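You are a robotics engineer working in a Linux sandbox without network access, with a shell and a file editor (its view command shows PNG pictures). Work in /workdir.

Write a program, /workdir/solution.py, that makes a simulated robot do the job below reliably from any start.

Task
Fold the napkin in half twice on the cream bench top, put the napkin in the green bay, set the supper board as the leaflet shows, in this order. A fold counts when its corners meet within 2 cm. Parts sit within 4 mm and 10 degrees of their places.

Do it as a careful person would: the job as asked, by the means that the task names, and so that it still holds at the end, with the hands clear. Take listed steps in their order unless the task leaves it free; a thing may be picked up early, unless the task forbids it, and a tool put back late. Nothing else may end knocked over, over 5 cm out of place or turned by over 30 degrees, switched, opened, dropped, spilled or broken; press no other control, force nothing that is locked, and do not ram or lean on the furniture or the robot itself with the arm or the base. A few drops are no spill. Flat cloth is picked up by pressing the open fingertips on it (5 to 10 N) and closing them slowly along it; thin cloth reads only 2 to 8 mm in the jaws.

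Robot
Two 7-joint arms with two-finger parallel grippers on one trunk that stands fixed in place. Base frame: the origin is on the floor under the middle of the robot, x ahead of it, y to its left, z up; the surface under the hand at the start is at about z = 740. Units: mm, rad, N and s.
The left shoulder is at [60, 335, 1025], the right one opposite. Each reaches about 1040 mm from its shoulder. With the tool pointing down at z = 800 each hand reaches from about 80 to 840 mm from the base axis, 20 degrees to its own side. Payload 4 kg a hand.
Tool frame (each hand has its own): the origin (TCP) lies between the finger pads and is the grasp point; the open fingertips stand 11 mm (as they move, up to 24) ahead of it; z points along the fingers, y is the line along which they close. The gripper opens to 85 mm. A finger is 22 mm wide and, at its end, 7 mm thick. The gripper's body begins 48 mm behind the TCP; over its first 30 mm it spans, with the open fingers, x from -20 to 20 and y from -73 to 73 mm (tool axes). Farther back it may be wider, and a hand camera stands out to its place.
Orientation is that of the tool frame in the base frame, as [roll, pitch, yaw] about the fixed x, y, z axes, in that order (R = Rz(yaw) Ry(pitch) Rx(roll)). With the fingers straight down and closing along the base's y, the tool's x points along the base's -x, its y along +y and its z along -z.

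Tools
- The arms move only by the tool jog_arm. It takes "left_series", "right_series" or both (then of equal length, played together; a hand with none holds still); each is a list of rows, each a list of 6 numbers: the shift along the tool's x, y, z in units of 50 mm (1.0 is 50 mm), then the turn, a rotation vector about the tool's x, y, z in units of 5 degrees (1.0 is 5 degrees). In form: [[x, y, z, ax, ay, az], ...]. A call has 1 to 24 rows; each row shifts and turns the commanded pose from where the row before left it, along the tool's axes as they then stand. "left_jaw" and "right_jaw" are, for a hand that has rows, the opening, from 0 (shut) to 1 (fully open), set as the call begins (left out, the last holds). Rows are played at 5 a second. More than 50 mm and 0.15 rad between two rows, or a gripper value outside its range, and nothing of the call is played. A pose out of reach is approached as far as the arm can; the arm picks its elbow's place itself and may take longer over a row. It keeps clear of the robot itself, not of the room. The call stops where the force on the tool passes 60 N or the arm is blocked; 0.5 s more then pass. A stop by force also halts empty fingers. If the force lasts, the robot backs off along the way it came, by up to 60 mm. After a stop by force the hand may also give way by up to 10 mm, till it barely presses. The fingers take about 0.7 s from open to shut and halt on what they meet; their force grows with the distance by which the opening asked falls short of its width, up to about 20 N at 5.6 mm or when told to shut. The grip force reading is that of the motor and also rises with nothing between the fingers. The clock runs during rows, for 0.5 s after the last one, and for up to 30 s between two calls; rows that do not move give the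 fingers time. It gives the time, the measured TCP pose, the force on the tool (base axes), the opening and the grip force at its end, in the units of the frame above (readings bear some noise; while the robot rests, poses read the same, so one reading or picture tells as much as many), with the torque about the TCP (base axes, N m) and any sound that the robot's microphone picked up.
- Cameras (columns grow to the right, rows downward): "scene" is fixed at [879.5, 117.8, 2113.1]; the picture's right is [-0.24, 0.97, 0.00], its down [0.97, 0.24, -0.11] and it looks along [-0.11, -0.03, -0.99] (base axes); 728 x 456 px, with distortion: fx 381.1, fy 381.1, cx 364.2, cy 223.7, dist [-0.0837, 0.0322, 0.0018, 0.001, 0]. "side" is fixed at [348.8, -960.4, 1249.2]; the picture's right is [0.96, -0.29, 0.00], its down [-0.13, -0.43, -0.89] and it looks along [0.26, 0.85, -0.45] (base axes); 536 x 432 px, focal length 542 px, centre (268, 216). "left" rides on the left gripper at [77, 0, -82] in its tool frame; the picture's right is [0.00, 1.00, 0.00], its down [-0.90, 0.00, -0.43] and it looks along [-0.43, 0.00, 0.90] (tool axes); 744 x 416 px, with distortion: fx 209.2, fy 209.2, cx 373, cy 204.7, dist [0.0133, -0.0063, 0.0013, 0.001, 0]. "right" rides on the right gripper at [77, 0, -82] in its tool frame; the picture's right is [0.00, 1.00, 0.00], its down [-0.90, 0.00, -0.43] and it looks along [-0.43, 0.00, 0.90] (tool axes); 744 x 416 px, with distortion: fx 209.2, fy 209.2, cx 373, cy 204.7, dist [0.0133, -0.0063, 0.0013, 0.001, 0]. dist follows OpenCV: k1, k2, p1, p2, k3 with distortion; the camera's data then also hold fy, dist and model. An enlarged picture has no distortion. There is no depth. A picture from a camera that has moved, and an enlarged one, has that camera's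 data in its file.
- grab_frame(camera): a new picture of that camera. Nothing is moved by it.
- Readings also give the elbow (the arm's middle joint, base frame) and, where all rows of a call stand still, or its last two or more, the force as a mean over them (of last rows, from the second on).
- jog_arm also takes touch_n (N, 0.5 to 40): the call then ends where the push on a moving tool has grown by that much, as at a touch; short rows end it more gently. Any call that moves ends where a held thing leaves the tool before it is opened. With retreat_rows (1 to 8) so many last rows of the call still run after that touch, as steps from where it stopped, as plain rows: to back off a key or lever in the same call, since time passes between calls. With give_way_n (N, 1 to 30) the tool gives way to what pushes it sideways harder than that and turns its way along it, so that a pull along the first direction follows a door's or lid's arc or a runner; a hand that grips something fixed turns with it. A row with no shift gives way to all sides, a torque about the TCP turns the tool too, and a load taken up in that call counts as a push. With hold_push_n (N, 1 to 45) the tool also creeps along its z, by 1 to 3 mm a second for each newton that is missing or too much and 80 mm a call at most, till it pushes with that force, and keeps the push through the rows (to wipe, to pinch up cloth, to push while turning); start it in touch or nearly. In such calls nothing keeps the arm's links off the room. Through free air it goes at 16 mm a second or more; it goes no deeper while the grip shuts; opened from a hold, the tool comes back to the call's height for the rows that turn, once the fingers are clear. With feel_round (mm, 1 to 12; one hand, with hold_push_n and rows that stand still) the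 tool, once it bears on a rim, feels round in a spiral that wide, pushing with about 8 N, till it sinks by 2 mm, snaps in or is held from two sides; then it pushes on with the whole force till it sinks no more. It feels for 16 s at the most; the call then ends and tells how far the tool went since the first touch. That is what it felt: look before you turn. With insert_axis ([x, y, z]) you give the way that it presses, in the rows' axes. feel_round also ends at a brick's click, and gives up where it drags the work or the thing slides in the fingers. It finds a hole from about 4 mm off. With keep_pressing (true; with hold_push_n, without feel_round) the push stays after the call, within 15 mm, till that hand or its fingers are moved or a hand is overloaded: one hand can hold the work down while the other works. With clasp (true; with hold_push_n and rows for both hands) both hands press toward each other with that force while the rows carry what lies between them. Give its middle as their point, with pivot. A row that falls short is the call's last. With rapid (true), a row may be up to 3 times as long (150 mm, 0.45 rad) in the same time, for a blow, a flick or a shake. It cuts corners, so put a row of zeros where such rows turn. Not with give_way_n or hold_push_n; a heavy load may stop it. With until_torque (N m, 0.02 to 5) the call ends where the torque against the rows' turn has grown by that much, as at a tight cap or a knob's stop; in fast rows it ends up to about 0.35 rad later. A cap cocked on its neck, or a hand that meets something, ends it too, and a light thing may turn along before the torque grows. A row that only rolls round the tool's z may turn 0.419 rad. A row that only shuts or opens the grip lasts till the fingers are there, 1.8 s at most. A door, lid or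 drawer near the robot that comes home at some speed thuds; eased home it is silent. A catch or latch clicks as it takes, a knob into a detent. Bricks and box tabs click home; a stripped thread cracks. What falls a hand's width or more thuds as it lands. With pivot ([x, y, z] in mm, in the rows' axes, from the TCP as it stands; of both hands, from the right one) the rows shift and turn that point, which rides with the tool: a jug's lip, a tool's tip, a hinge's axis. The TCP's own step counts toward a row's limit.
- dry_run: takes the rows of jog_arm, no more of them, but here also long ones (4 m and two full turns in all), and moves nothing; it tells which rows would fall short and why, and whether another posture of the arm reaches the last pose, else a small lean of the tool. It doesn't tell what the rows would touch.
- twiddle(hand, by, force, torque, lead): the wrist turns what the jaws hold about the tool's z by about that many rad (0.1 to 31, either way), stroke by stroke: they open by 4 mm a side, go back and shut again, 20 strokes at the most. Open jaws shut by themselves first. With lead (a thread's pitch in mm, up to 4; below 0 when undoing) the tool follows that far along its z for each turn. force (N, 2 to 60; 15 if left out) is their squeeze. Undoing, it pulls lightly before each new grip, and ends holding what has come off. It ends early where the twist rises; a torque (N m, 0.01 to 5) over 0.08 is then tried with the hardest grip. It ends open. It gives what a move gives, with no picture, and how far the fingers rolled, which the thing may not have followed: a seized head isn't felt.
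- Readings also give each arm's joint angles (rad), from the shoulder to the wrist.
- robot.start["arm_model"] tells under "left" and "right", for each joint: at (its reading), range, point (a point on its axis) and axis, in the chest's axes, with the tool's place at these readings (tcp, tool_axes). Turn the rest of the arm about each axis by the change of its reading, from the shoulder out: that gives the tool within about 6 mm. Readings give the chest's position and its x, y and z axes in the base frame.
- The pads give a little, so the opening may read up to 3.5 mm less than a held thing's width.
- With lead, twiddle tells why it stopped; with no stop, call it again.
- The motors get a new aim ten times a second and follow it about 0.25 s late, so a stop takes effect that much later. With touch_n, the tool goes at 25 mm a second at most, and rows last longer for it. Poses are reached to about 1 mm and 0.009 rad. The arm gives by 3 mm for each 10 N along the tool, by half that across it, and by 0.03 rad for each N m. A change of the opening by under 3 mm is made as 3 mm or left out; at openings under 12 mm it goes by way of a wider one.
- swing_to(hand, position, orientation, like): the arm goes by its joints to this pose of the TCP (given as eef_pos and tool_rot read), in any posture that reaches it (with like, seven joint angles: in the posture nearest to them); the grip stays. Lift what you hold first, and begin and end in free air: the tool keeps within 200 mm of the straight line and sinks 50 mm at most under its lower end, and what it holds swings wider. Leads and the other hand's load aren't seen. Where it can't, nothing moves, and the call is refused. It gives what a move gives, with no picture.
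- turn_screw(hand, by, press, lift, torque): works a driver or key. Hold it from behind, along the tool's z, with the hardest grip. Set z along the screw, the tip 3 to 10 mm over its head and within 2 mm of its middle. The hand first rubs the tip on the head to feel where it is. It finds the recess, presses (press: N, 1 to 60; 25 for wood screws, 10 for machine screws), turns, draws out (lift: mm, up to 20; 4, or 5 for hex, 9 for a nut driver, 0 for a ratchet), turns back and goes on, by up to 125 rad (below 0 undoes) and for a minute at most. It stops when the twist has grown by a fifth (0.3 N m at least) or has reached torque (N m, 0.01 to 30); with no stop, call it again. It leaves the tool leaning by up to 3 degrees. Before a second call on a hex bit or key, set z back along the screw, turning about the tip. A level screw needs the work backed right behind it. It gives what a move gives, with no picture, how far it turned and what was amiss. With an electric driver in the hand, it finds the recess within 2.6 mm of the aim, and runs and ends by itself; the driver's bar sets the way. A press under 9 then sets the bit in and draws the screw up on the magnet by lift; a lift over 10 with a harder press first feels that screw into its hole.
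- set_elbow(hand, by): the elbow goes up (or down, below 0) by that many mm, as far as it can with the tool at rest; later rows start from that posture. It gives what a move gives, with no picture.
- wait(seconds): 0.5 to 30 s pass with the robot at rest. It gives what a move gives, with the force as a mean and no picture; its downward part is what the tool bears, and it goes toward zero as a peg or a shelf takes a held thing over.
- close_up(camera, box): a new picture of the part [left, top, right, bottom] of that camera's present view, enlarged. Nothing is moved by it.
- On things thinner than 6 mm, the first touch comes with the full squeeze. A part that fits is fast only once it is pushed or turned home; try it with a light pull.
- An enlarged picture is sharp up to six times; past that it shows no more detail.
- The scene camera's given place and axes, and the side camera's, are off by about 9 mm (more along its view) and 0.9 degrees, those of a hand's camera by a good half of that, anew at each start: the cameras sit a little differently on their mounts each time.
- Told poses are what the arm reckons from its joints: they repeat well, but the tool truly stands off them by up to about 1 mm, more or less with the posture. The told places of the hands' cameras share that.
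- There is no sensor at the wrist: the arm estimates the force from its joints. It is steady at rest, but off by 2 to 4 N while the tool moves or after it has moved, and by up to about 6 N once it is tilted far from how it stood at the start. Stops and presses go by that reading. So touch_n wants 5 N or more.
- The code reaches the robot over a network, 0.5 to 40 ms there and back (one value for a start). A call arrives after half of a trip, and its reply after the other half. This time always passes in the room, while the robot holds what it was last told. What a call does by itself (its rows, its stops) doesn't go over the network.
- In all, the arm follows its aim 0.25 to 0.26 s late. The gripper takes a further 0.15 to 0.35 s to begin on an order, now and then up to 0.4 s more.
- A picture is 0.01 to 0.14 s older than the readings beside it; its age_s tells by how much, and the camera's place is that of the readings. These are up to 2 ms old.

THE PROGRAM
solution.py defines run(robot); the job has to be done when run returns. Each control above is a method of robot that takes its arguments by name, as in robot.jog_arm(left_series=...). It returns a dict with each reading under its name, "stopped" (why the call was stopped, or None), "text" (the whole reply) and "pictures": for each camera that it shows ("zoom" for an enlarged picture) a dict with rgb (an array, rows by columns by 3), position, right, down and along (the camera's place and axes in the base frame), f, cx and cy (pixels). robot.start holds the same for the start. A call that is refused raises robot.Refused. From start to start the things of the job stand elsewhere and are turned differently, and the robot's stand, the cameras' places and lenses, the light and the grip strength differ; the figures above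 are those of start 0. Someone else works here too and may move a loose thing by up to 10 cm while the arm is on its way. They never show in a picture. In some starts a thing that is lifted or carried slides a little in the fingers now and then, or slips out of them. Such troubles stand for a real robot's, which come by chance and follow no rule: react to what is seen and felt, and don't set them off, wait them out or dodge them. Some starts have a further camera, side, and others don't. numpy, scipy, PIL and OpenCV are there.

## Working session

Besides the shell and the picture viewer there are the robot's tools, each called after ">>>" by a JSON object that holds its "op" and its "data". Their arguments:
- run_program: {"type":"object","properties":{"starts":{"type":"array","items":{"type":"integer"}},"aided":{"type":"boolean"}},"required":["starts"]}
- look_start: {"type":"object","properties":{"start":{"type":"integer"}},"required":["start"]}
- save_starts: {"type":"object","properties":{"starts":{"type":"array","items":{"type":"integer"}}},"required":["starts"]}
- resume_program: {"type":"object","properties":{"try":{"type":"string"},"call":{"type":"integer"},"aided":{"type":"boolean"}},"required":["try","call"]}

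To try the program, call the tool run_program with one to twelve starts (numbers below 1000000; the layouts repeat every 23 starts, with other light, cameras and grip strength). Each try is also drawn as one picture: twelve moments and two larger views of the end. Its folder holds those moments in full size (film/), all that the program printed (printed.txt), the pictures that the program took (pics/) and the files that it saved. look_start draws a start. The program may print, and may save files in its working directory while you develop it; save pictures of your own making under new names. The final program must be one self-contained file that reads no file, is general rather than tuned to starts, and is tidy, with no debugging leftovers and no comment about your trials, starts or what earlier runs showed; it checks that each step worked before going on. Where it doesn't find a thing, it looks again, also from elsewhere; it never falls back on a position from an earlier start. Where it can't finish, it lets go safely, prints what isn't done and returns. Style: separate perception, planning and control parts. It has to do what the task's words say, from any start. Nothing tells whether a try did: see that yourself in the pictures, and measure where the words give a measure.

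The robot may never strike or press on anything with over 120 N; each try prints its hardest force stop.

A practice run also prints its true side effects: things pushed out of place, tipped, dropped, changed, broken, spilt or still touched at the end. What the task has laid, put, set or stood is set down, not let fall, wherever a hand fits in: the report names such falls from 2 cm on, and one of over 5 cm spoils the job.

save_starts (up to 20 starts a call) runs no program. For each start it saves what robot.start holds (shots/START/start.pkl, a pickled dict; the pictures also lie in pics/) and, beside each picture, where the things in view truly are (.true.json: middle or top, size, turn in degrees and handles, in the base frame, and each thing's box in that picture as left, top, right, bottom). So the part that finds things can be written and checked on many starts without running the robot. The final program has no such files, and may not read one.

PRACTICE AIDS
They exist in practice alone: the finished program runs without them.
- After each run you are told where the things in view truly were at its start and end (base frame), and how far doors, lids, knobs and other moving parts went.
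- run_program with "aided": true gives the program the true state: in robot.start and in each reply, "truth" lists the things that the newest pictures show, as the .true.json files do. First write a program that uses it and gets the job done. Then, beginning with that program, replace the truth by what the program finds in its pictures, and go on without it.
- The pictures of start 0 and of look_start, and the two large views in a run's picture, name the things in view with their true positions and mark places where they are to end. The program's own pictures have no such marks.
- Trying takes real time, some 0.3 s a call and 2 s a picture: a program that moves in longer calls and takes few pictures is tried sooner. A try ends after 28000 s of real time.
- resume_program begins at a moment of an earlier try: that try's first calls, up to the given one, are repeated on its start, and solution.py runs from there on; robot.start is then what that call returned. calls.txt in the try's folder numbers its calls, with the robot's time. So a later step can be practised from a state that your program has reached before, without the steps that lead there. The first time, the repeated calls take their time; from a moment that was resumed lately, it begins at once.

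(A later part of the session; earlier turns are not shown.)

```bash
cd /workdir; cat src/1_geometry.py src/2_things.py src/7_control.py
```

```text
"""Folds a napkin twice, lays it in the green bay and sets the supper board.

Parts of this file: geometry, knowledge of the things, perception, planning, control, the job.
Lengths are in mm and angles in rad. Heights named z count from the floor, others from the bench.
"""
from dataclasses import dataclass, replace
from itertools import combinations, cycle, product

import cv2
import numpy as np
from scipy.optimize import least_squares
from scipy.spatial.transform import Rotation

# ======================================================================================
# Geometry
# ======================================================================================

TOP = 740.0
UP = np.array([0.0, 0.0, 1.0])
HANDS = ("left", "right")


class Failure(Exception):
    """A step could not be done."""


def other(hand):
    return HANDS[1 - HANDS.index(hand)]


def rot(vector):
    return Rotation.from_rotvec(vector).as_matrix()


def rotvec(matrix):
    return Rotation.from_matrix(matrix).as_rotvec()


def spin(angle):
    return rot(UP * angle)


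def norm(vector):
    return float(np.linalg.norm(vector))


def unit(vector):
    return np.asarray(vector, float) / max(norm(vector), 1e-9)


def wrap(angle, period=2 * np.pi):
    return (angle + period / 2) % period - period / 2


def bearing(vector):
    vector = np.asarray(vector, float)
    return np.arctan2(vector[..., 1], vector[..., 0])


def toward(angle):
    return np.stack([np.cos(angle), np.sin(angle), 0.0 * angle], -1)


def flat(vector):
    return np.array([vector[0], vector[1], 0.0])


def above(point, height=0.0):
    """The point at this height over the bench top."""
    return np.array([point[0], point[1], TOP + height])


@dataclass
class Pose:
    """A place and a set of axes (as columns)."""
    p: np.ndarray
    R: np.ndarray

    @staticmethod
    def level(point, yaw, height=0.0):
        return Pose(above(point, height), spin(yaw))

    @property
    def yaw(self):
        return bearing(self.R[:, 0])

    def out(self, local):
        return np.asarray(local, float) @ self.R.T + self.p

    def into(self, points):
        return (np.asarray(points, float) - self.p) @ self.R

    def __matmul__(self, other):
        return Pose(self.out(other.p), self.R @ other.R)

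    def inverse(self):
        return Pose(-self.p @ self.R, self.R.T)

    def moved(self, shift):
        return Pose(self.p + shift, self.R)

    def raised(self, height):
        return self.moved(UP * height)

    def turned(self, angle):
        return Pose(self.p, self.R @ spin(angle))

    def along(self, x, y=0.0, z=0.0):
        return Pose(self.out([x, y, z]), self.R)

    def blend(self, other, share):
        return Pose(self.p + share * (other.p - self.p),
                    self.R @ rot(share * rotvec(self.R.T @ other.R)))


def lathe(profile, count=48):
    """Points on a solid of revolution about z, from its (radius, height) profile."""
    angle = np.linspace(0, 2 * np.pi, count, endpoint=False)
    return np.vstack([np.c_[r * np.cos(angle), r * np.sin(angle), np.full(count, h)]
                      for r, h in profile])


# ======================================================================================
# Knowledge of the things
# ======================================================================================

BENCH_SIZE = (690.0, 1190.0)
BENCH_COLOUR = (0.09, 0.13)

SIDE = 314.0        # of the napkin
CELL = SIDE / 8     # between its white lines
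HEM = 37.0          # from the last of them to its edge
HALF_FOLDED = 150.5     # from a fold to the edges that meet
STRIP = (HALF_FOLDED, 308.0)
SQUARE = (HALF_FOLDED, HALF_FOLDED)
DIAGONAL = SIDE * np.sqrt(2)
INSET = 33.0        # how far within a corner it is pinched

# The board's x runs from the bay to the seats, its y away from the carrot's slot.
BOARD_HALF = (205.0, 108.0)
DECK = 12.0
RIM = 4.0
BAY_MIDDLE = (-100.0, 0.0, DECK)
BAY_HALF = 96.5
BAY_WALL = 26.0
SEAT_RINGS = ((50, 68, 24.3), (160, 68, 23.3), (105, 35, 16.8), (50, -12, 23.3), (160, -12, 23.3))
SLOT = (105, -78, 60.0, 15.5)
SOCKET_FLOOR = 18.0
SOCKET_TOP = 34.0


@dataclass(frozen=True, eq=False)
class Kind:
    """A sort of loose part. Its frame stands on the surface under it, with z up."""
    name: str
    colour: str
    pieces: tuple               # convex sets of points whose outlines show; the first has the colour
    radius: float
    height: float
    grip_width: float = 0.0
    grip_height: float = 0.0    # how far down the fingertips go
    fill: tuple = (0.7, 1.0)    # least and greatest share of the first piece that has the colour
    gap: float = 3.0            # how far apart the scraps of that colour lie
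    proof: float = 0.45         # the share of its outlines that a picture has to bear out
    period: float = 0.0         # the turn after which it looks the same; 0 if any turn will do
    star: tuple = ()            # radius, height and bearing of a point of its stars


def turned(*profiles):
    return tuple(lathe(profile) for profile in profiles)


def carrot_points():
    """The carrot on its side, pointing along x, about the middle of its length."""
    points = lathe(((7.0, -54.5), (13.0, -47.5), (6.1, 49.0), (2.6, 54.5)))
    return points[:, [2, 0, 1]] @ rot([0, 0.072, 0]).T + [0, 0, 9.3]


CLEMENTINE = Kind("clementine", "orange",
                  turned([(24 * np.cos(t), 19.3 + 21.3 * np.sin(t)) for t in np.linspace(-1.2, 1.3, 21)]),
                  24.5, 40, 49, 11, proof=0.3)
PIE = Kind("mince pie", "filling", turned([(20.6, 22.7)], [(27, 18), (27.3, 19.7), (26.3, 20.4)]),
           27.5, 23, 55, 8, fill=(0.25, 0.8), gap=7, period=2 * np.pi / 5, star=(14.5, 23, np.pi / 2))
CARROT = Kind("carrot", "orange", (carrot_points(),), 13, 26, 21, 4, period=2 * np.pi)
HOLDER = Kind("candle holder", "gold",
              turned([(22.2, 0.5), (22.2, 4.8), (11.8, 33.8)], [(11.8, 33.8)], [(8.2, 33.8)],
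                     [(11.8, 17.7), (11.8, 33.8)]),
              22.5, SOCKET_TOP, 24, 14, fill=(0.5, 1.0), proof=0.25)
CANDLE = Kind("candle", "green", turned([(7.8, 0.3), (7.8, 45.6), (3.2, 51.6)]), 8, 58, 16, 25, proof=0.25)
RING = Kind("candle ring", "red", turned([(15.7, 0), (15.7, 8.8)], [(8.6, 8.8)]),
            16, 9, 32, 1.5, fill=(0.25, 0.88), gap=9, period=np.pi / 3, star=(12.3, 9, 0))
BOTTLE = Kind("milk bottle", "red",
              turned([(15.2, 81.5), (15.2, 90.7), (14.2, 91.7)], [(23.3, 0), (23.3, 55.6)]),
              23.5, 92, 31, 74, fill=(0.88, 1.0))
REST = Kind("candle rest", "brown", turned([(20, 0), (20, 16)], [(8.5, 16)]), 20, 16, fill=(0.6, 1.0))
KINDS = (CLEMENTINE, PIE, CARROT, HOLDER, CANDLE, RING, BOTTLE, REST)


@dataclass(frozen=True, eq=False)
class Step:
    """A part and where it goes, in the board's frame."""
    kind: Kind
    seat: tuple
    sink: float = RIM       # how deep it sinks into its seat
    play: float = 1.5       # how far to try to each side if it meets the rim
    stacked: bool = False   # whether it goes on the part before it
    turn: float = 0.0

    def pose(self, board):
        return board @ Pose(np.array(self.seat, float), spin(self.turn))


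LEAFLET = (Step(CLEMENTINE, (105, 35, DECK)),
           Step(PIE, (50, -12, DECK)),
           Step(PIE, (160, -12, DECK)),
           Step(CARROT, (105, -78, DECK), play=0),
           Step(HOLDER, (160, 68, DECK)),
           Step(CANDLE, (160, 68, DECK + SOCKET_FLOOR), SOCKET_TOP - SOCKET_FLOOR, 0.8, True),
           Step(RING, (160, 68, DECK + SOCKET_TOP), SOCKET_FLOOR + CANDLE.height - SOCKET_TOP, 0.9, True),
           Step(BOTTLE, (50, 68, DECK)))


@dataclass(eq=False)
class Part:
    kind: Kind
    pose: Pose
    support: float = 0.0    # the share of its outlines that the picture bears out


def same_spot(part, second):
    return norm(flat(part.pose.p - second.pose.p)) < 0.8 * (part.kind.radius + second.kind.radius)


def footprint(kind):
    """Points round the underside of a part."""
    return kind.pieces[0][::6] if kind is CARROT else lathe(((kind.radius, 0),), 12)


def closing_steps(kind):
    """The openings by which the fingers close on a part; a pie takes only a slow, light squeeze."""
    return (58.0, 54.5, 51.2, 48.0) if kind is PIE else (kind.grip_width - 10,)


def squeezed(kind, axis, width):
    """The shape of a part between fingers that close along this axis: a pie gives, the others don't."""
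    give = max(0.0, 1 - (width + 1.5) / kind.grip_width) if kind is PIE else 0.0
    return replace(kind, pieces=tuple(piece - give * np.outer(piece @ axis, axis) for piece in kind.pieces))


# ======================================================================================
# Control
# ======================================================================================

STILL = [[0.0] * 6]
TOUCH = 5.0


class Rig:
    """The robot's arms and cameras."""

    def __init__(self, robot):
        self.robot = robot
        self.reading = start = robot.start
        self.arms = {hand: Arm(start["arm_model"][hand], np.array(start["chest position"])) for hand in HANDS}
        self.mounts = {camera: np.zeros(6) for camera in start["pictures"]}
        self.tints = {camera: np.zeros(2) for camera in start["pictures"]}
        self.lenses = {camera: View(picture, np.zeros(6), (0, 0)) for camera, picture in start["pictures"].items()}
        self.cameras = {hand: self.pose(hand).inverse() @ self.lenses[hand].told for hand in HANDS}

    def pose(self, hand):
        return Pose(np.array(self.reading[hand + "_eef_pos"], float),
                    Rotation.from_euler("xyz", self.reading[hand + "_tool_rot"]).as_matrix())

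    def width(self, hand):
        return self.reading[hand + "_width"]

    def holds(self, *hands):
        """Whether there is cloth between the shut fingers of all these hands."""
        return all(self.width(hand) > 0.6 for hand in hands)

    def look(self, camera, points=None):
        """An enlarged view that holds these points, or the whole view."""
        lens = self.lenses[camera]
        size = np.array(lens.rgb.shape[1::-1])
        low, high = np.zeros(2), size
        if points is not None:
            if camera in HANDS:
                lens.told = self.pose(camera) @ self.cameras[camera]
            lens.remount(self.mounts[camera])
            pixels = np.clip(lens.project(np.reshape(points, (-1, 3))), 0, size)
            half = size / 2 * np.clip(np.max(np.ptp(pixels, axis=0) / size), 1 / 6, 1)
            middle = np.clip((pixels.min(0) + pixels.max(0)) / 2, half, size - half)
            low, high = middle - half, middle + half
        return self.enlarge(camera, (*low, *high))

    def enlarge(self, camera, box):
        reply = self.robot.close_up(camera=camera, box=[int(round(value)) for value in box])
        return View(reply["pictures"]["zoom"], self.mounts[camera], self.tints[camera])

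    def play(self, rows, opening=None, **options):
        """Plays the rows of each hand. Returns why they were stopped, or None."""
        for first in range(0, len(next(iter(rows.values()))), 24):
            series = {hand + "_series": rows[hand][first:first + 24] for hand in rows}
            if opening is not None:
                series.update({hand + "_jaw": float(np.clip(opening / OPENING, 0, 1)) for hand in rows})
            self.reading = self.robot.jog_arm(**series, **options)
            if self.reading["stopped"]:
                break
        return self.reading["stopped"]

    def follow(self, ways, step=45.0, turn=0.145, opening=None, **options):
        """Takes the hands through their lists of poses, in step with each other."""
        now = {hand: self.pose(hand) for hand in ways}
        rows = {hand: [] for hand in ways}
        for goals in zip(*ways.values()):
            legs = {hand: (goal.p - now[hand].p, rotvec(now[hand].R.T @ goal.R)) for hand, goal in zip(ways, goals)}
            count = int(np.ceil(max(max(norm(shift) / step, norm(twist) / turn) for shift, twist in legs.values()) - 1e-4))
            for hand, (shift, twist) in legs.items():
                for index in range(count):
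                    axes = now[hand].R @ rot(twist * index / count)
                    rows[hand].append((np.r_[shift @ axes / 50, twist / np.radians(5)] / count).tolist())
            now = dict(zip(ways, goals))
        return self.play({hand: rows[hand] or STILL for hand in rows}, opening, **options)

    def move(self, hand, *poses, **options):
        return self.follow({hand: poses}, **options)

    def way(self, hand, goal, start=None):
        return self.arms[hand].way(start or self.pose(hand), goal, self.reading[hand + "_joint angles"][6])

    def travel(self, hand, goal, clear=140.0, **options):
        """Goes to a pose by way of at least this height over the bench."""
        start, arm = self.pose(hand), self.arms[hand]
        if norm(flat(goal.p - start.p)) < 25 and norm(rotvec(start.R.T @ goal.R)) < 0.2:
            return self.move(hand, goal, **options)
        ends = [pose.raised(max(0.0, TOP + clear - pose.p[2])) for pose in (start, goal)]
        stop = self.move(hand, ends[0], *self.way(hand, ends[1], ends[0]), goal, **options)
        if stop or (arm.reaches(goal) and norm(self.pose(hand).p - goal.p) > 15):
            self.move(hand, self.pose(hand).raised(30))
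            stop = self.move(hand, *self.way(hand, ends[1]), goal)
        return stop

    def settle(self, hand, goal, **options):
        """Goes to a pose nearby and corrects till the tool is there."""
        for _ in range(3):
            self.move(hand, goal, **options)
            if norm(self.pose(hand).p - goal.p) < 0.3:
                break

    def pause(self, hands, rows=1, opening=None, **options):
        return self.play({hand: STILL * rows for hand in hands}, opening, **options)

    def grip(self, hands, opening, **options):
        """Sends the fingers to an opening and waits till they have come to rest."""
        self.pause(hands, 4, opening, **options)
        for _ in range(8):
            before = [self.width(hand) for hand in hands]
            self.pause(hands, 2, **options)
            if np.allclose([self.width(hand) for hand in hands], before, atol=0.35):
                break

    def touch(self, hand, goal, slack, step=3.0):
        """Goes toward a pose till the tool meets something.

        The force reading can feign a touch, so one that comes more than `slack` early must repeat.
        """
        for _ in range(4):
            before = self.pose(hand).p
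            stopped = self.move(hand, goal, step=step, touch_n=TOUCH)
            here = self.pose(hand).p
            if not stopped or norm(here - goal.p) < slack or norm(here - before) < 0.8:
                break

    def downward(self, *hands):
        """Straight down, in the axes of these hands' tools as nearly as may be."""
        return unit(sum(-UP @ self.pose(hand).R for hand in hands)).tolist()

    def rest(self, *hands):
        for hand in hands:
            goal = self.arms[hand].rest_pose()
            if norm(self.pose(hand).p - goal.p) > 20:
                self.travel(hand, goal, clear=250)

    def view_from_above(self, hand, point, distance, half, turn=0.0, lean=0.44):
        """Takes the hand's camera over a point and returns a view of the square round it."""
        pose = self.arms[hand].vantage(self.cameras[hand], point, distance, turn, lean)
        self.travel(hand, pose)
        self.pause([hand])
        return self.look(hand, point + lathe(((half, 0),), 8))

    def view_past_fingers(self, hand, point, distance):
        """Takes the hand's camera over a point and returns the part of its view that the fingers leave free."""
        self.travel(hand, self.arms[hand].vantage(self.cameras[hand], point, distance, lean=0.15, aim=0.3))
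        self.pause([hand])
        lens = self.lenses[hand]
        bottom = lens.centre[1] + 0.16 * lens.f
        half = bottom / 2 * lens.rgb.shape[1] / lens.rgb.shape[0]
        return self.enlarge(hand, (lens.centre[0] - half, 0, lens.centre[0] + half, bottom))

    def hover(self, hand, pose, opening):
        """Brings a hand over a pose, in another posture of the arm if need be."""
        goal = pose.raised(60)
        self.travel(hand, goal, opening=opening)
        if norm(self.pose(hand).p - goal.p) > 8:
            DBG("  short", hand, self.pose(hand).p - goal.p)
            high = goal.raised(60)
            try:
                self.reading = self.robot.swing_to(hand=hand, position=high.p.tolist(),
                                                   orientation=Rotation.from_matrix(high.R).as_euler("xyz").tolist())
            except self.robot.Refused:
                pass
            self.move(hand, goal)
        if norm(self.pose(hand).p - goal.p) > 8:
            raise Failure("the napkin is out of reach")

    def press(self, poses, opening, push):
        """Brings each hand's fingertips down on cloth, to about its pose. Returns the options that keep up the push."""
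        for hand, pose in poses.items():
            self.hover(hand, pose, opening)
        self.follow({hand: [pose.raised(20)] for hand, pose in poses.items()}, step=20)
        bias = np.mean([self.reading[hand + "_ft_force"][2] for hand in poses])
        for hand, pose in poses.items():
            self.touch(hand, pose.raised(-10), 20)
        hold = dict(hold_push_n=float(np.clip(push + bias / 2, 2, 35)), insert_axis=self.downward(*poses))
        self.pause(poses, 2 + int(push / 5), **hold)
        DBG("   press", bias, [(self.pose(h).p - p.p, self.reading[h + "_ft_force"], round(np.degrees(np.arccos(min(1, -p.R[2, 2]))))) for h, p in poses.items()])
        return hold

    def stroke(self, hand, poses, opening, push):
        """Presses on cloth at the first pose, slides it along through the others and lifts off."""
        hold = self.press({hand: poses[0]}, opening, push)
        height = self.pose(hand).p[2] - poses[0].p[2]
        self.move(hand, *(pose.raised(height) for pose in poses[1:]), step=12, turn=0.1, **hold)
        self.move(hand, self.pose(hand).raised(70))

    def pinch(self, poses, opening, push):
        """Closes each hand's fingers along the cloth that they press on. Returns whether they all hold it."""
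        hold = self.press(poses, opening, push)
        self.pause(poses, 2, 0, **hold)
        for _ in range(4):
            before = [self.width(hand) for hand in poses]
            self.pause(poses, 2, **hold)
            if np.allclose([self.width(hand) for hand in poses], before, atol=0.35):
                break
        self.follow({hand: [self.pose(hand).raised(5 + 0.3 * push)] for hand in poses}, step=6)
        DBG("  pinch", [(h, self.width(h), self.reading[h + "_grasp_force"]) for h in poses])
        return self.holds(*poses)

    def pleat(self, poses, opening, snug=14.0, push=8.0):
        """Gathers an even pleat of all layers between each hand's fingers. Returns whether they all hold it.

        The fingers close by small steps, so that lower layers follow, and stop pressing before they
        shut, so that no layer is squeezed out.
        """
        hold = self.press(poses, opening, push)
        for width in np.linspace(opening, snug, 1 + int(np.ceil((opening - snug) / 14)))[1:]:
            self.pause(poses, 2, width, **hold)
        self.follow({hand: [self.pose(hand).raised(2.5 + 0.3 * push)] for hand in poses}, step=6)
        self.pause(poses, 3, 0)
        self.pause(poses, 2)
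        DBG("  pleat", [(h, self.width(h), self.reading[h + "_grasp_force"]) for h in poses])
        return self.holds(*poses)

    def unpinch(self, hands, opening, push=3.0):
        """Sets each hand's pleat down and smooths it out as the fingers open."""
        for hand in hands:
            if abs(self.pose(hand).R[2, 1]) < 0.08:
                self.touch(hand, self.pose(hand).raised(-35), 30)
                self.pause([hand], 3, opening, hold_push_n=push, insert_axis=self.downward(hand))
            else:
                self.move(hand, self.pose(hand).raised(-10))
                self.pause([hand], 3, 22)
        self.follow({hand: [self.pose(hand).raised(70)] for hand in hands}, step=20)

    def slip_off(self, hands):
        """Lets go of a fold that lies on the bench, and draws the fingers off it."""
        self.pause(hands, 4, 18)
        clear = {hand: self.pose(hand).along(0, 0, -45) for hand in hands}
        self.follow({hand: [pose, pose.raised(50)] for hand, pose in clear.items()}, step=14)
```

```bash
cd /workdir; cat src/9_job_cloth.py
```

```text
ROUNDS = 30         # moves that spreading the napkin may take
ATTEMPTS = 8        # folds that may come out badly


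class Folder:
    """Spreads the napkin, folds it twice and lays it in the bay."""

    def __init__(self, place):
        self.place, self.rig = place, place.rig
        self.middle = self.find()
        self.hands = sorted(HANDS, key=lambda hand: -norm(self.middle - self.rig.arms[hand].shoulder))
        self.arms = [self.rig.arms[hand] for hand in self.hands]
        self.pair = [self.rig.arms[hand] for hand in HANDS]
        self.hand, self.arm = self.hands[1], self.arms[1]
        self.room = self.last = self.cloth = self.leg = None

    def find(self):
        """Where the napkin lies, as the scene camera shows it, or else a hand's over either end of the bench."""
        rig, bench = self.rig, self.place.bench
        for end in (None, 330, -330, 0):
            if end is None:
                rig.rest(*HANDS)
                view = rig.look("scene")
            else:
                point = bench.out([-120, end, 0])
                hand = min(HANDS, key=lambda each: norm(point - rig.arms[each].shoulder))
                rig.rest(other(hand))
                view = rig.view_past_fingers(hand, point, 620)
            try:
                return Cloth(view, bench, 620).middle
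            except Failure:
                continue
        raise Failure("the napkin was not found")

    def look(self, height=2.0, distances=(620, 620, 680), hand=None):
        """The whole napkin, seen from above."""
        hand = hand or self.hand
        self.rig.rest(other(hand))
        for distance in distances:
            view = self.rig.view_past_fingers(hand, self.middle, distance)
            cloth = Cloth(view, Pose.level(self.middle, self.place.bench.yaw, height), 380)
            self.middle = (cloth.outline.min(0) + cloth.outline.max(0)) / 2
            DBG(SNAPC(view, cloth, self.place.bench))
            self.cloth = cloth
            if cloth.whole:
                break
        return cloth

    def draw(self, pulls):
        """Pinches the napkin with each hand that has a pull, draws it along and lets go."""
        rig, ways = self.rig, {}
        DBG("  draw", {h: self.place.bench.into(p.points[np.linspace(0, len(p.points) - 1, 4).astype(int)])[:, :2].round().astype(int).tolist() for h, p in pulls.items()})
        for hand, pull in pulls.items():
            rig.hover(hand, pull.poses(rig.arms[hand])[0], 42)
        for hand, pull in pulls.items():
            for inward, opening in ((0, 42), (12, 54), (-6, 48)):
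                pinch, poses = pull.poses(rig.arms[hand], inward)
                if rig.pinch({hand: pinch}, opening, 8):
                    ways[hand] = poses
                    break
        if len(ways) == len(pulls):
            rig.follow(ways, step=22, turn=0.12)
            DBG("   drawn", [(rig.pose(h).p - ways[h][-1].p, rig.width(h)) for h in ways])
            end = np.mean([pull.points[-1] for pull in pulls.values()], 0)
            self.middle = end - 160 * unit(sum(toward(pull.headings[-1]) for pull in pulls.values()))
        rig.unpinch(list(pulls), 38)

    def slide(self, start, goal):
        """Presses on a spot of the napkin and slides it to a goal."""
        side = self.arm.outward(goal)
        self.rig.stroke(self.hand, shove_poses(self.arm, Pose.level(start, side), Pose.level(goal, side), 10), 10, 6)

    def hang(self, edge):
        """Lifts the napkin by the two corners of an edge and lays it out flat."""
        pulls = dict(zip(HANDS, plan_hang(self.pair, self.arms, self.room, edge)))
        self.draw({hand: pulls[hand] for hand in self.hands})

    def open_out(self, cloth, edges):
        """Hangs the napkin by one of these edges, or else pulls on it so that this may be done."""
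        strains = [strain(self.pair, [tip.spot for tip in edge]) + 9 * (min(self.room.inside(tip.spot, OVERHANG + 40) for tip in edge) < 10)
                   for edge in edges]
        DBG("  strains", np.round(strains, 2).tolist())
        if min(strains, default=np.inf) < 1.1:
            doubts = [sum(not tip.true for tip in edge) for edge in edges]
            self.hang(edges[np.argmin(np.where(np.less(strains, 1.1), np.add(strains, doubts), np.inf))])
            return
        self.last = plan_fetch(self.arm, self.pair, self.room, cloth, edges) or plan_opening(self.arm, self.room, cloth, self.last)
        if self.last:
            self.draw({self.hand: self.last})

    def spread(self):
        """Lays the napkin out flat where both hands can fold it. Returns the last look and the frame of the fold.

        Once it lies about flat, its corners are slid out to a square. A corner may stay tucked
        under: it falls open when the napkin is lifted for the fold.
        """
        tried = []
        for _ in range(ROUNDS):
            cloth = self.look()
            corners = cloth.corners()
            frame = fit_square(corners)
            goals = square_corners(frame)
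            spokes = (goals - frame.p) / (DIAGONAL / 2)
            lacks = np.linalg.norm(goals - [above(tip.p) for tip in corners], axis=1)
            line, effort = fold_frame(self.arms, frame)
            DBG("  corners", "".join("T" if tip.true else "-" for tip in corners), np.round([np.degrees(tip.angle) for tip in corners]), lacks.round(), round(effort, 2), cloth.chord(line).round(), cloth.chord(line.turned(np.pi / 2)).round())
            about_flat = cloth.share > 0.66 and np.sort(lacks)[2] < 70 and lacks.max() < 110
            if about_flat and effort > 1.6:
                berth = min((plan_berth(self.arms, self.room, each) for each in quarter_turns(frame)),
                            key=lambda each: fold_frame(self.arms, each)[1] + norm(each.p - frame.p) / 700)
                DBG("  berth", self.place.bench.into(berth.p)[:2], self.place.bench.into(frame.p)[:2], round(np.degrees(wrap(berth.yaw - frame.yaw, np.pi / 2))))
                self.slide(*plan_slide(corners, frame, berth))
                continue
            if about_flat:
                tries = np.array([sum(each @ spoke > 0.7 for each in tried) for spoke in spokes])
                wanted = (lacks > np.choose(tries, (14, 24, 34, np.inf), mode="clip")) & (lacks < [90 if tip.true else 70 for tip in corners])
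                needs = lacks * wanted * (self.room.inside(goals - 30 * spokes, OVERHANG + 40) > 8)
                if needs.any():
                    index = needs.argmax()
                    DBG("  slide", index)
                    self.slide(corners[index].p - 24 * toward(corners[index].outward), goals[index] - 18 * spokes[index])
                    tried.append(spokes[index])
                    continue
                if np.sort(lacks)[2] < 45 and cloth.share > 0.82 and cloth.chord(line).min() > 138:
                    return cloth, line
            self.open_out(cloth, free_edges(corners, about_flat))
            tried = []
        raise Failure("the napkin could not be spread out")

    def shove(self, start, goal, hand=None, opening=80.0):
        """Slides the folded napkin as a whole. Returns whether that was needed."""
        hand = hand or self.hand
        if norm(flat(goal.p - start.p)) < 6 and abs(wrap(goal.yaw - start.yaw)) < 0.08:
            return False
        self.rig.stroke(hand, shove_poses(self.rig.arms[hand], start, goal, opening), opening, 4)
        self.middle = goal.p
        return True

    def locate(self, yaw, height=5.0, hand=None):
        """Looks at the folded napkin. Returns the frame of its outline whose x axis is nearest to a direction."""
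        frame = self.look(height, (420, 540) if height < 6 else (340, 480), hand).box()[0]
        return Pose.level(frame.p, yaw + wrap(frame.yaw - yaw, np.pi / 2), height)

    def bring(self, frame, goal):
        """Slides the folded napkin till it lies about in a frame. Returns its frame then."""
        for _ in range(3):
            if norm(flat(goal.p - frame.p)) < 25 and abs(wrap(goal.yaw - frame.yaw)) < 0.2:
                break
            self.shove(frame, goal, opening=70)
            frame = self.locate(goal.yaw, frame.p[2] - TOP)
        return frame

    def take_line(self, cloth, frame):
        """Pinches both ends of the white line along a frame's x axis.

        Returns each hand's pleat, with x along the line, and the pose that it pinches in.
        """
        marks = []
        for sign, reach in zip((-1, 1), cloth.chord(frame)):
            cross = cloth.onto_line(frame.along(sign * (reach - 36)).turned(np.pi / 2)).turned(-np.pi / 2)
            marks.append(cloth.onto_line(cross.along(sign * (RIDGE - 3 * CELL))).p)
        yaw = bearing(marks[1] - marks[0])
        leans = fold_leans(self.arms, above(np.mean(marks, 0)), np.array(yaw))
        pinches = [fingertips(above(mark), tool_axes(yaw, float(lean))) for mark, lean in zip(marks, leans)]
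        DBG("  spots", frame.into(marks)[:, :2].round().tolist(), np.degrees(leans), LOCAL(Pose.level(np.mean(marks, 0), yaw)))
        self.rig.pleat(dict(zip(self.hands, pinches)), FIRST_GATHER)
        return [Pose.level(mark, yaw) for mark in marks], pinches

    def fold_once(self):
        """Makes the first fold. Returns the strip's frame, with x from its closed edge to its open one, or None.

        Both hands pinch up the fold's line, draw it taut and lay the hanging cloth down.
        """
        rig = self.rig
        cloth, frame = self.spread()
        DBG("SPREAD", Spy.me.n)
        side = np.sign(frame.into(self.arm.shoulder)[1])
        pleats, pinches = self.take_line(cloth, frame)
        line = pleats[0].blend(pleats[1], 0.5)
        slack = np.clip(2 * RIDGE + 2 - norm(pleats[1].p - pleats[0].p), 0, 24)
        spots = [pleat.along(sign * slack / 2).p for pleat, sign in zip(pleats, (-1, 1))]
        for stage, moves in enumerate(laying_ways(side * line.R[:, 1])):
            if stage < 2 and not rig.holds(*HANDS):
                rig.unpinch(self.hands, FIRST_GATHER + 6, 5)
                return None
            rig.follow({hand: [held_pose(arm, pinch.into(pleat.p), spot + move.p, move.R @ pinch.R, 4) for move in moves]
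                        for hand, arm, pleat, spot, pinch in zip(self.hands, self.arms, pleats, spots, pinches)},
                       step=(12, 22, 16)[stage], turn=0.08)
            rig.pause(HANDS, 2)
            DBG("  at", [rig.width(h) for h in self.hands], stage and SIDEV(rig, above(frame.p + moves[-1].p, 70 if stage < 2 else 20), 240), LOCAL(line))
        rig.slip_off(HANDS)
        self.middle = frame.p
        strip = self.locate(line.yaw - side * np.pi / 2)
        DBG("FOLD1", Spy.me.n, LOCAL(line))
        return strip

    def strip_flaw(self, frame):
        """By how much the strip, as last seen, is out of true."""
        flaws = [self.cloth.gap(frame, leg, 1) for leg in (-1, 1)] + [self.cloth.askew(*STRIP)]
        DBG("  flaw1", np.round(flaws), LOCAL(frame))
        return max(flaws)

    def open_strip(self, frame):
        """Undoes the first fold, by the corners of the strip's top layer."""
        if self.cloth.askew(*STRIP) < 60:
            DBG("UNDO1", Spy.me.n)
            frame = self.bring(frame, plan_unfolding(self.pair, self.room, frame))
            self.hang([self.cloth.top_corner(frame, leg) for leg in (-1, 1)])

    def smooth_strip(self, frame):
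        """Presses on both ends of the strip and draws them apart till it lies flat. Returns its frame."""
        for stroke in range(4):
            frame = self.locate(frame.yaw)
            outward = self.arms[0].outward(frame.p)
            line = Pose.level(frame.out([25, 0, 0]), outward + wrap(frame.yaw + np.pi / 2 - outward, np.pi))
            reaches = self.cloth.chord(line)
            DBG("  smooth", reaches, LOCAL(frame))
            if stroke == 3 or not 150 < reaches.sum() < STRIP[1] - 6:
                return frame
            leans = fold_leans(self.arms, line.p, np.array(line.yaw))
            hold = self.rig.press({hand: fingertips(line.out([x, 0, 4]), tool_axes(line.yaw, float(lean)), 64)
                                   for hand, x, lean in zip(self.hands, (28 - reaches[0], reaches[1] - 28), leans)}, 64, 5)
            shift = (SIDE + 16 - reaches.sum()) / 2 * line.R[:, 0]
            self.rig.follow({hand: [self.rig.pose(hand).moved(sign * shift)] for hand, sign in zip(self.hands, (-1, 1))},
                            step=6, **hold)
            self.rig.follow({hand: [self.rig.pose(hand).raised(70)] for hand in HANDS})

    def take_strip(self, frame):
        """Pinches the strip across its middle and lifts it a little.

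        Returns the pleat's frame, the pinch, and how far the legs then reach: those of the upper and
        the lower layer, to the right and the left. The lower shows only where it is the longer.
        """
        rig, hand, cloth = self.rig, self.hand, self.cloth
        marks = [cloth.onto_line(frame.along(x)).p for x in (-45, 55)]
        X, SECOND_GATHER = VARIANT()
        line = Pose.level(marks[0] + (X + 45) / 100 * (marks[1] - marks[0]), bearing(marks[1] - marks[0]), 3)
        pinch = pinch_across(self.arm, line, SECOND_GATHER)
        DBG("  strip", X, SECOND_GATHER, frame.into(line.p)[:2], round(np.degrees(wrap(line.yaw - frame.yaw))), LOCAL(line))
        if rig.pleat({hand: pinch}, SECOND_GATHER):
            rig.move(hand, pinch.raised(62), step=12)
            rig.pause([hand], 2)
        if not rig.holds(hand):
            return line, pinch, np.full((2, 2), np.nan)
        view = rig.look(hand)
        cloth = Cloth(view, line, 200)
        DBG(SNAPG(view, cloth, line))
        hems = [line.along(57 - X).turned(side * np.pi / 2) for side in (-1, 1)]
        reaches, ledges = np.array([(cloth.chord(hem)[1], cloth.ledge(hem)) for hem in hems]).T
        upper = reaches - np.maximum(ledges, 0)
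        lower = np.where(ledges > 3, reaches, np.minimum(upper + 6 - ledges[::-1], reaches))
        DBG("  lifted", rig.width(hand), upper.round(), lower.round(), NOTCH(cloth, line), LOCAL(line))
        return line, pinch, np.array([upper, lower])

    def fold_again(self, frame, allowed):
        """Makes the second fold. Returns the square's frame, or None if the strip is left as it is.

        The square's x axis is the strip's. `self.leg` tells whether its other hem lies to the left or the right.
        """
        rig, hand = self.rig, self.hand
        for more in range(5):
            if pinch_across(self.arm, frame.along(30), SECOND_GATHER) is None or not self.can_smooth(frame):
                frame = self.bring(frame, plan_strip(self.arms, self.room, frame))
            line, pinch, legs = self.take_strip(frame)
            bottom = min((0, 1), key=lambda half: stagger(legs, half))
            if stagger(legs, bottom) < allowed + more:
                break
            rig.move(hand, pinch.raised(20), step=12)
            rig.unpinch([hand], SECOND_GATHER + 6, 7)
            frame = self.smooth_strip(frame)
            if self.strip_flaw(frame) > allowed + 4:
                return frame, False
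        else:
            return frame, False
        poses, yaw = ironing_way(self.arm, self.room, pinch, above(line.p), bottom)
        rig.move(hand, pinch.raised(SIDE / 2), step=25)
        rig.move(hand, *rig.way(hand, poses[0]), step=25, turn=0.12)
        rig.move(hand, poses[1], step=20, turn=0.1)
        rig.pause([hand], 2)
        DBG("  hang", bottom, rig.width(hand), round(norm(rig.pose(hand).p - poses[1].p)), SIDEV(rig, poses[1].p - 50 * UP, 220))
        rig.move(hand, *poses[2:], step=16)
        rig.slip_off([hand])
        self.middle, self.leg = above(poses[-1].p - SIDE / 5 * self.place.bench.R[:, 0]), 1 - 2 * bottom
        frame = self.locate(yaw, 8)
        DBG("FOLD2", Spy.me.n, LOCAL(frame))
        return frame, True

    def can_smooth(self, frame):
        yaws = frame.yaw + np.array([0.5, -0.5]) * np.pi
        return fold_costs(self.arms, np.tile(above(frame.p), (2, 1)), yaws).min() < 1.8

    def square_flaw(self, frame):
        """By how much the twice folded napkin, as last seen, is out of true."""
        flaws = self.cloth.gap(frame, self.leg, 2), self.cloth.askew(*SQUARE)
        DBG("  flaw2", np.round(flaws), LOCAL(frame))
        return max(flaws)

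    def open_square(self, frame):
        """Undoes the second fold. Returns the strip's frame."""
        rig, hand, leg = self.rig, self.hand, self.leg
        DBG("UNDO2", Spy.me.n)
        strip = plan_strip(self.arms, self.room, frame, leg)
        for opening in (34, 28, 40):
            frame = self.bring(frame, strip.along(0, leg * SIDE / 4))
            hem = frame.turned(leg * np.pi / 2)
            pinch, poses = turning_way(self.arm, frame, leg, self.cloth.chord(hem)[1] - np.nan_to_num(self.cloth.ledge(hem)))
            if rig.pinch({hand: pinch}, opening, 5):
                rig.move(hand, *poses[:3], step=18)
                DBG("  page", rig.width(hand), SIDEV(rig, above(frame.p, 60), 200), LOCAL(frame))
                rig.move(hand, *poses[3:], step=18)
                DBG("  page", rig.width(hand), SIDEV(rig, above(strip.p, 20), 240), LOCAL(frame))
            rig.slip_off([hand])
            self.middle = strip.p
            frame = self.locate(frame.yaw, 8)
            if self.cloth.askew(*SQUARE) > 35:
                break
        return self.smooth_strip(frame)

    def fold(self):
        """Folds the napkin twice, and opens again what comes out badly. Returns the square's frame."""
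        strip = None
        for attempt in range(ATTEMPTS):
            allowed = 11 + 0.6 * attempt
            strip = strip or self.fold_once()
            if strip is None:
                continue
            frame, folded = self.fold_again(strip, allowed) if self.strip_flaw(strip) < allowed else (strip, False)
            if not folded:
                strip = self.open_strip(frame)
            elif self.square_flaw(frame) < allowed + 3 and not FORCE():
                return frame
            else:
                strip = self.open_square(frame)
        raise Failure("the napkin's corners could not be made to meet")

    def apex(self, frame):
        """A square's frame, turned so that x points to its closed corner."""
        return frame.turned(np.pi + self.leg * np.pi / 4)

    def square(self, apex, height=8.0, hand=None):
        """The folded napkin's frame, with x toward the corner that is nearest to a direction."""
        return self.locate(apex + np.pi / 4, height, hand).turned(-np.pi / 4)

    def deliver(self, frame):
        rig, frame = self.rig, self.apex(frame)
        plan = plan_delivery(rig.arms, self.place.board, frame.p)
        DBG("  delivery", plan.hand, self.place.bench.into(plan.start.p), self.place.bench.into(plan.route[-1].p), round(np.degrees(wrap(plan.start.yaw - self.place.bench.yaw))))
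        if self.shove(frame, plan.start, opening=60):
            frame = self.square(plan.start.yaw)
        hand = plan.hand
        rig.rest(other(hand))
        pinch, poses = plan.poses(rig.arms[hand], frame)
        rig.pleat({hand: pinch.raised(6)}, 78, 22)
        DBG("  ", PEEK(rig, hand, self.place.bench))
        rig.move(hand, *poses, step=14)
        DBG("  ", rig.width(hand), PEEK(rig, hand, self.place.bench))
        rig.touch(hand, rig.pose(hand).raised(-20), 20)
        rig.pause([hand], 4, 72, hold_push_n=4, insert_axis=rig.downward(hand))
        rig.move(hand, rig.pose(hand).raised(70), step=14)
        self.middle = self.place.board.out(BAY_MIDDLE)
        frame = self.square(plan.route[-1].yaw, DECK + 8, hand)
        goal = Pose.level(self.place.board.out(BAY_MIDDLE), frame.yaw - wrap(frame.yaw - self.place.board.yaw - np.pi / 4, np.pi / 2))
        DBG("  in bay", goal.into(frame.p)[:2], round(np.degrees(wrap(frame.yaw - goal.yaw))))
        if norm(goal.into(frame.p)[:2]) < 30 and self.shove(frame, goal, hand, 60):
            frame = self.square(goal.yaw, DECK + 8, hand)
        DBG("  flaw3", round(self.cloth.gap(frame.turned(np.pi - self.leg * np.pi / 4), self.leg, 2)))
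```

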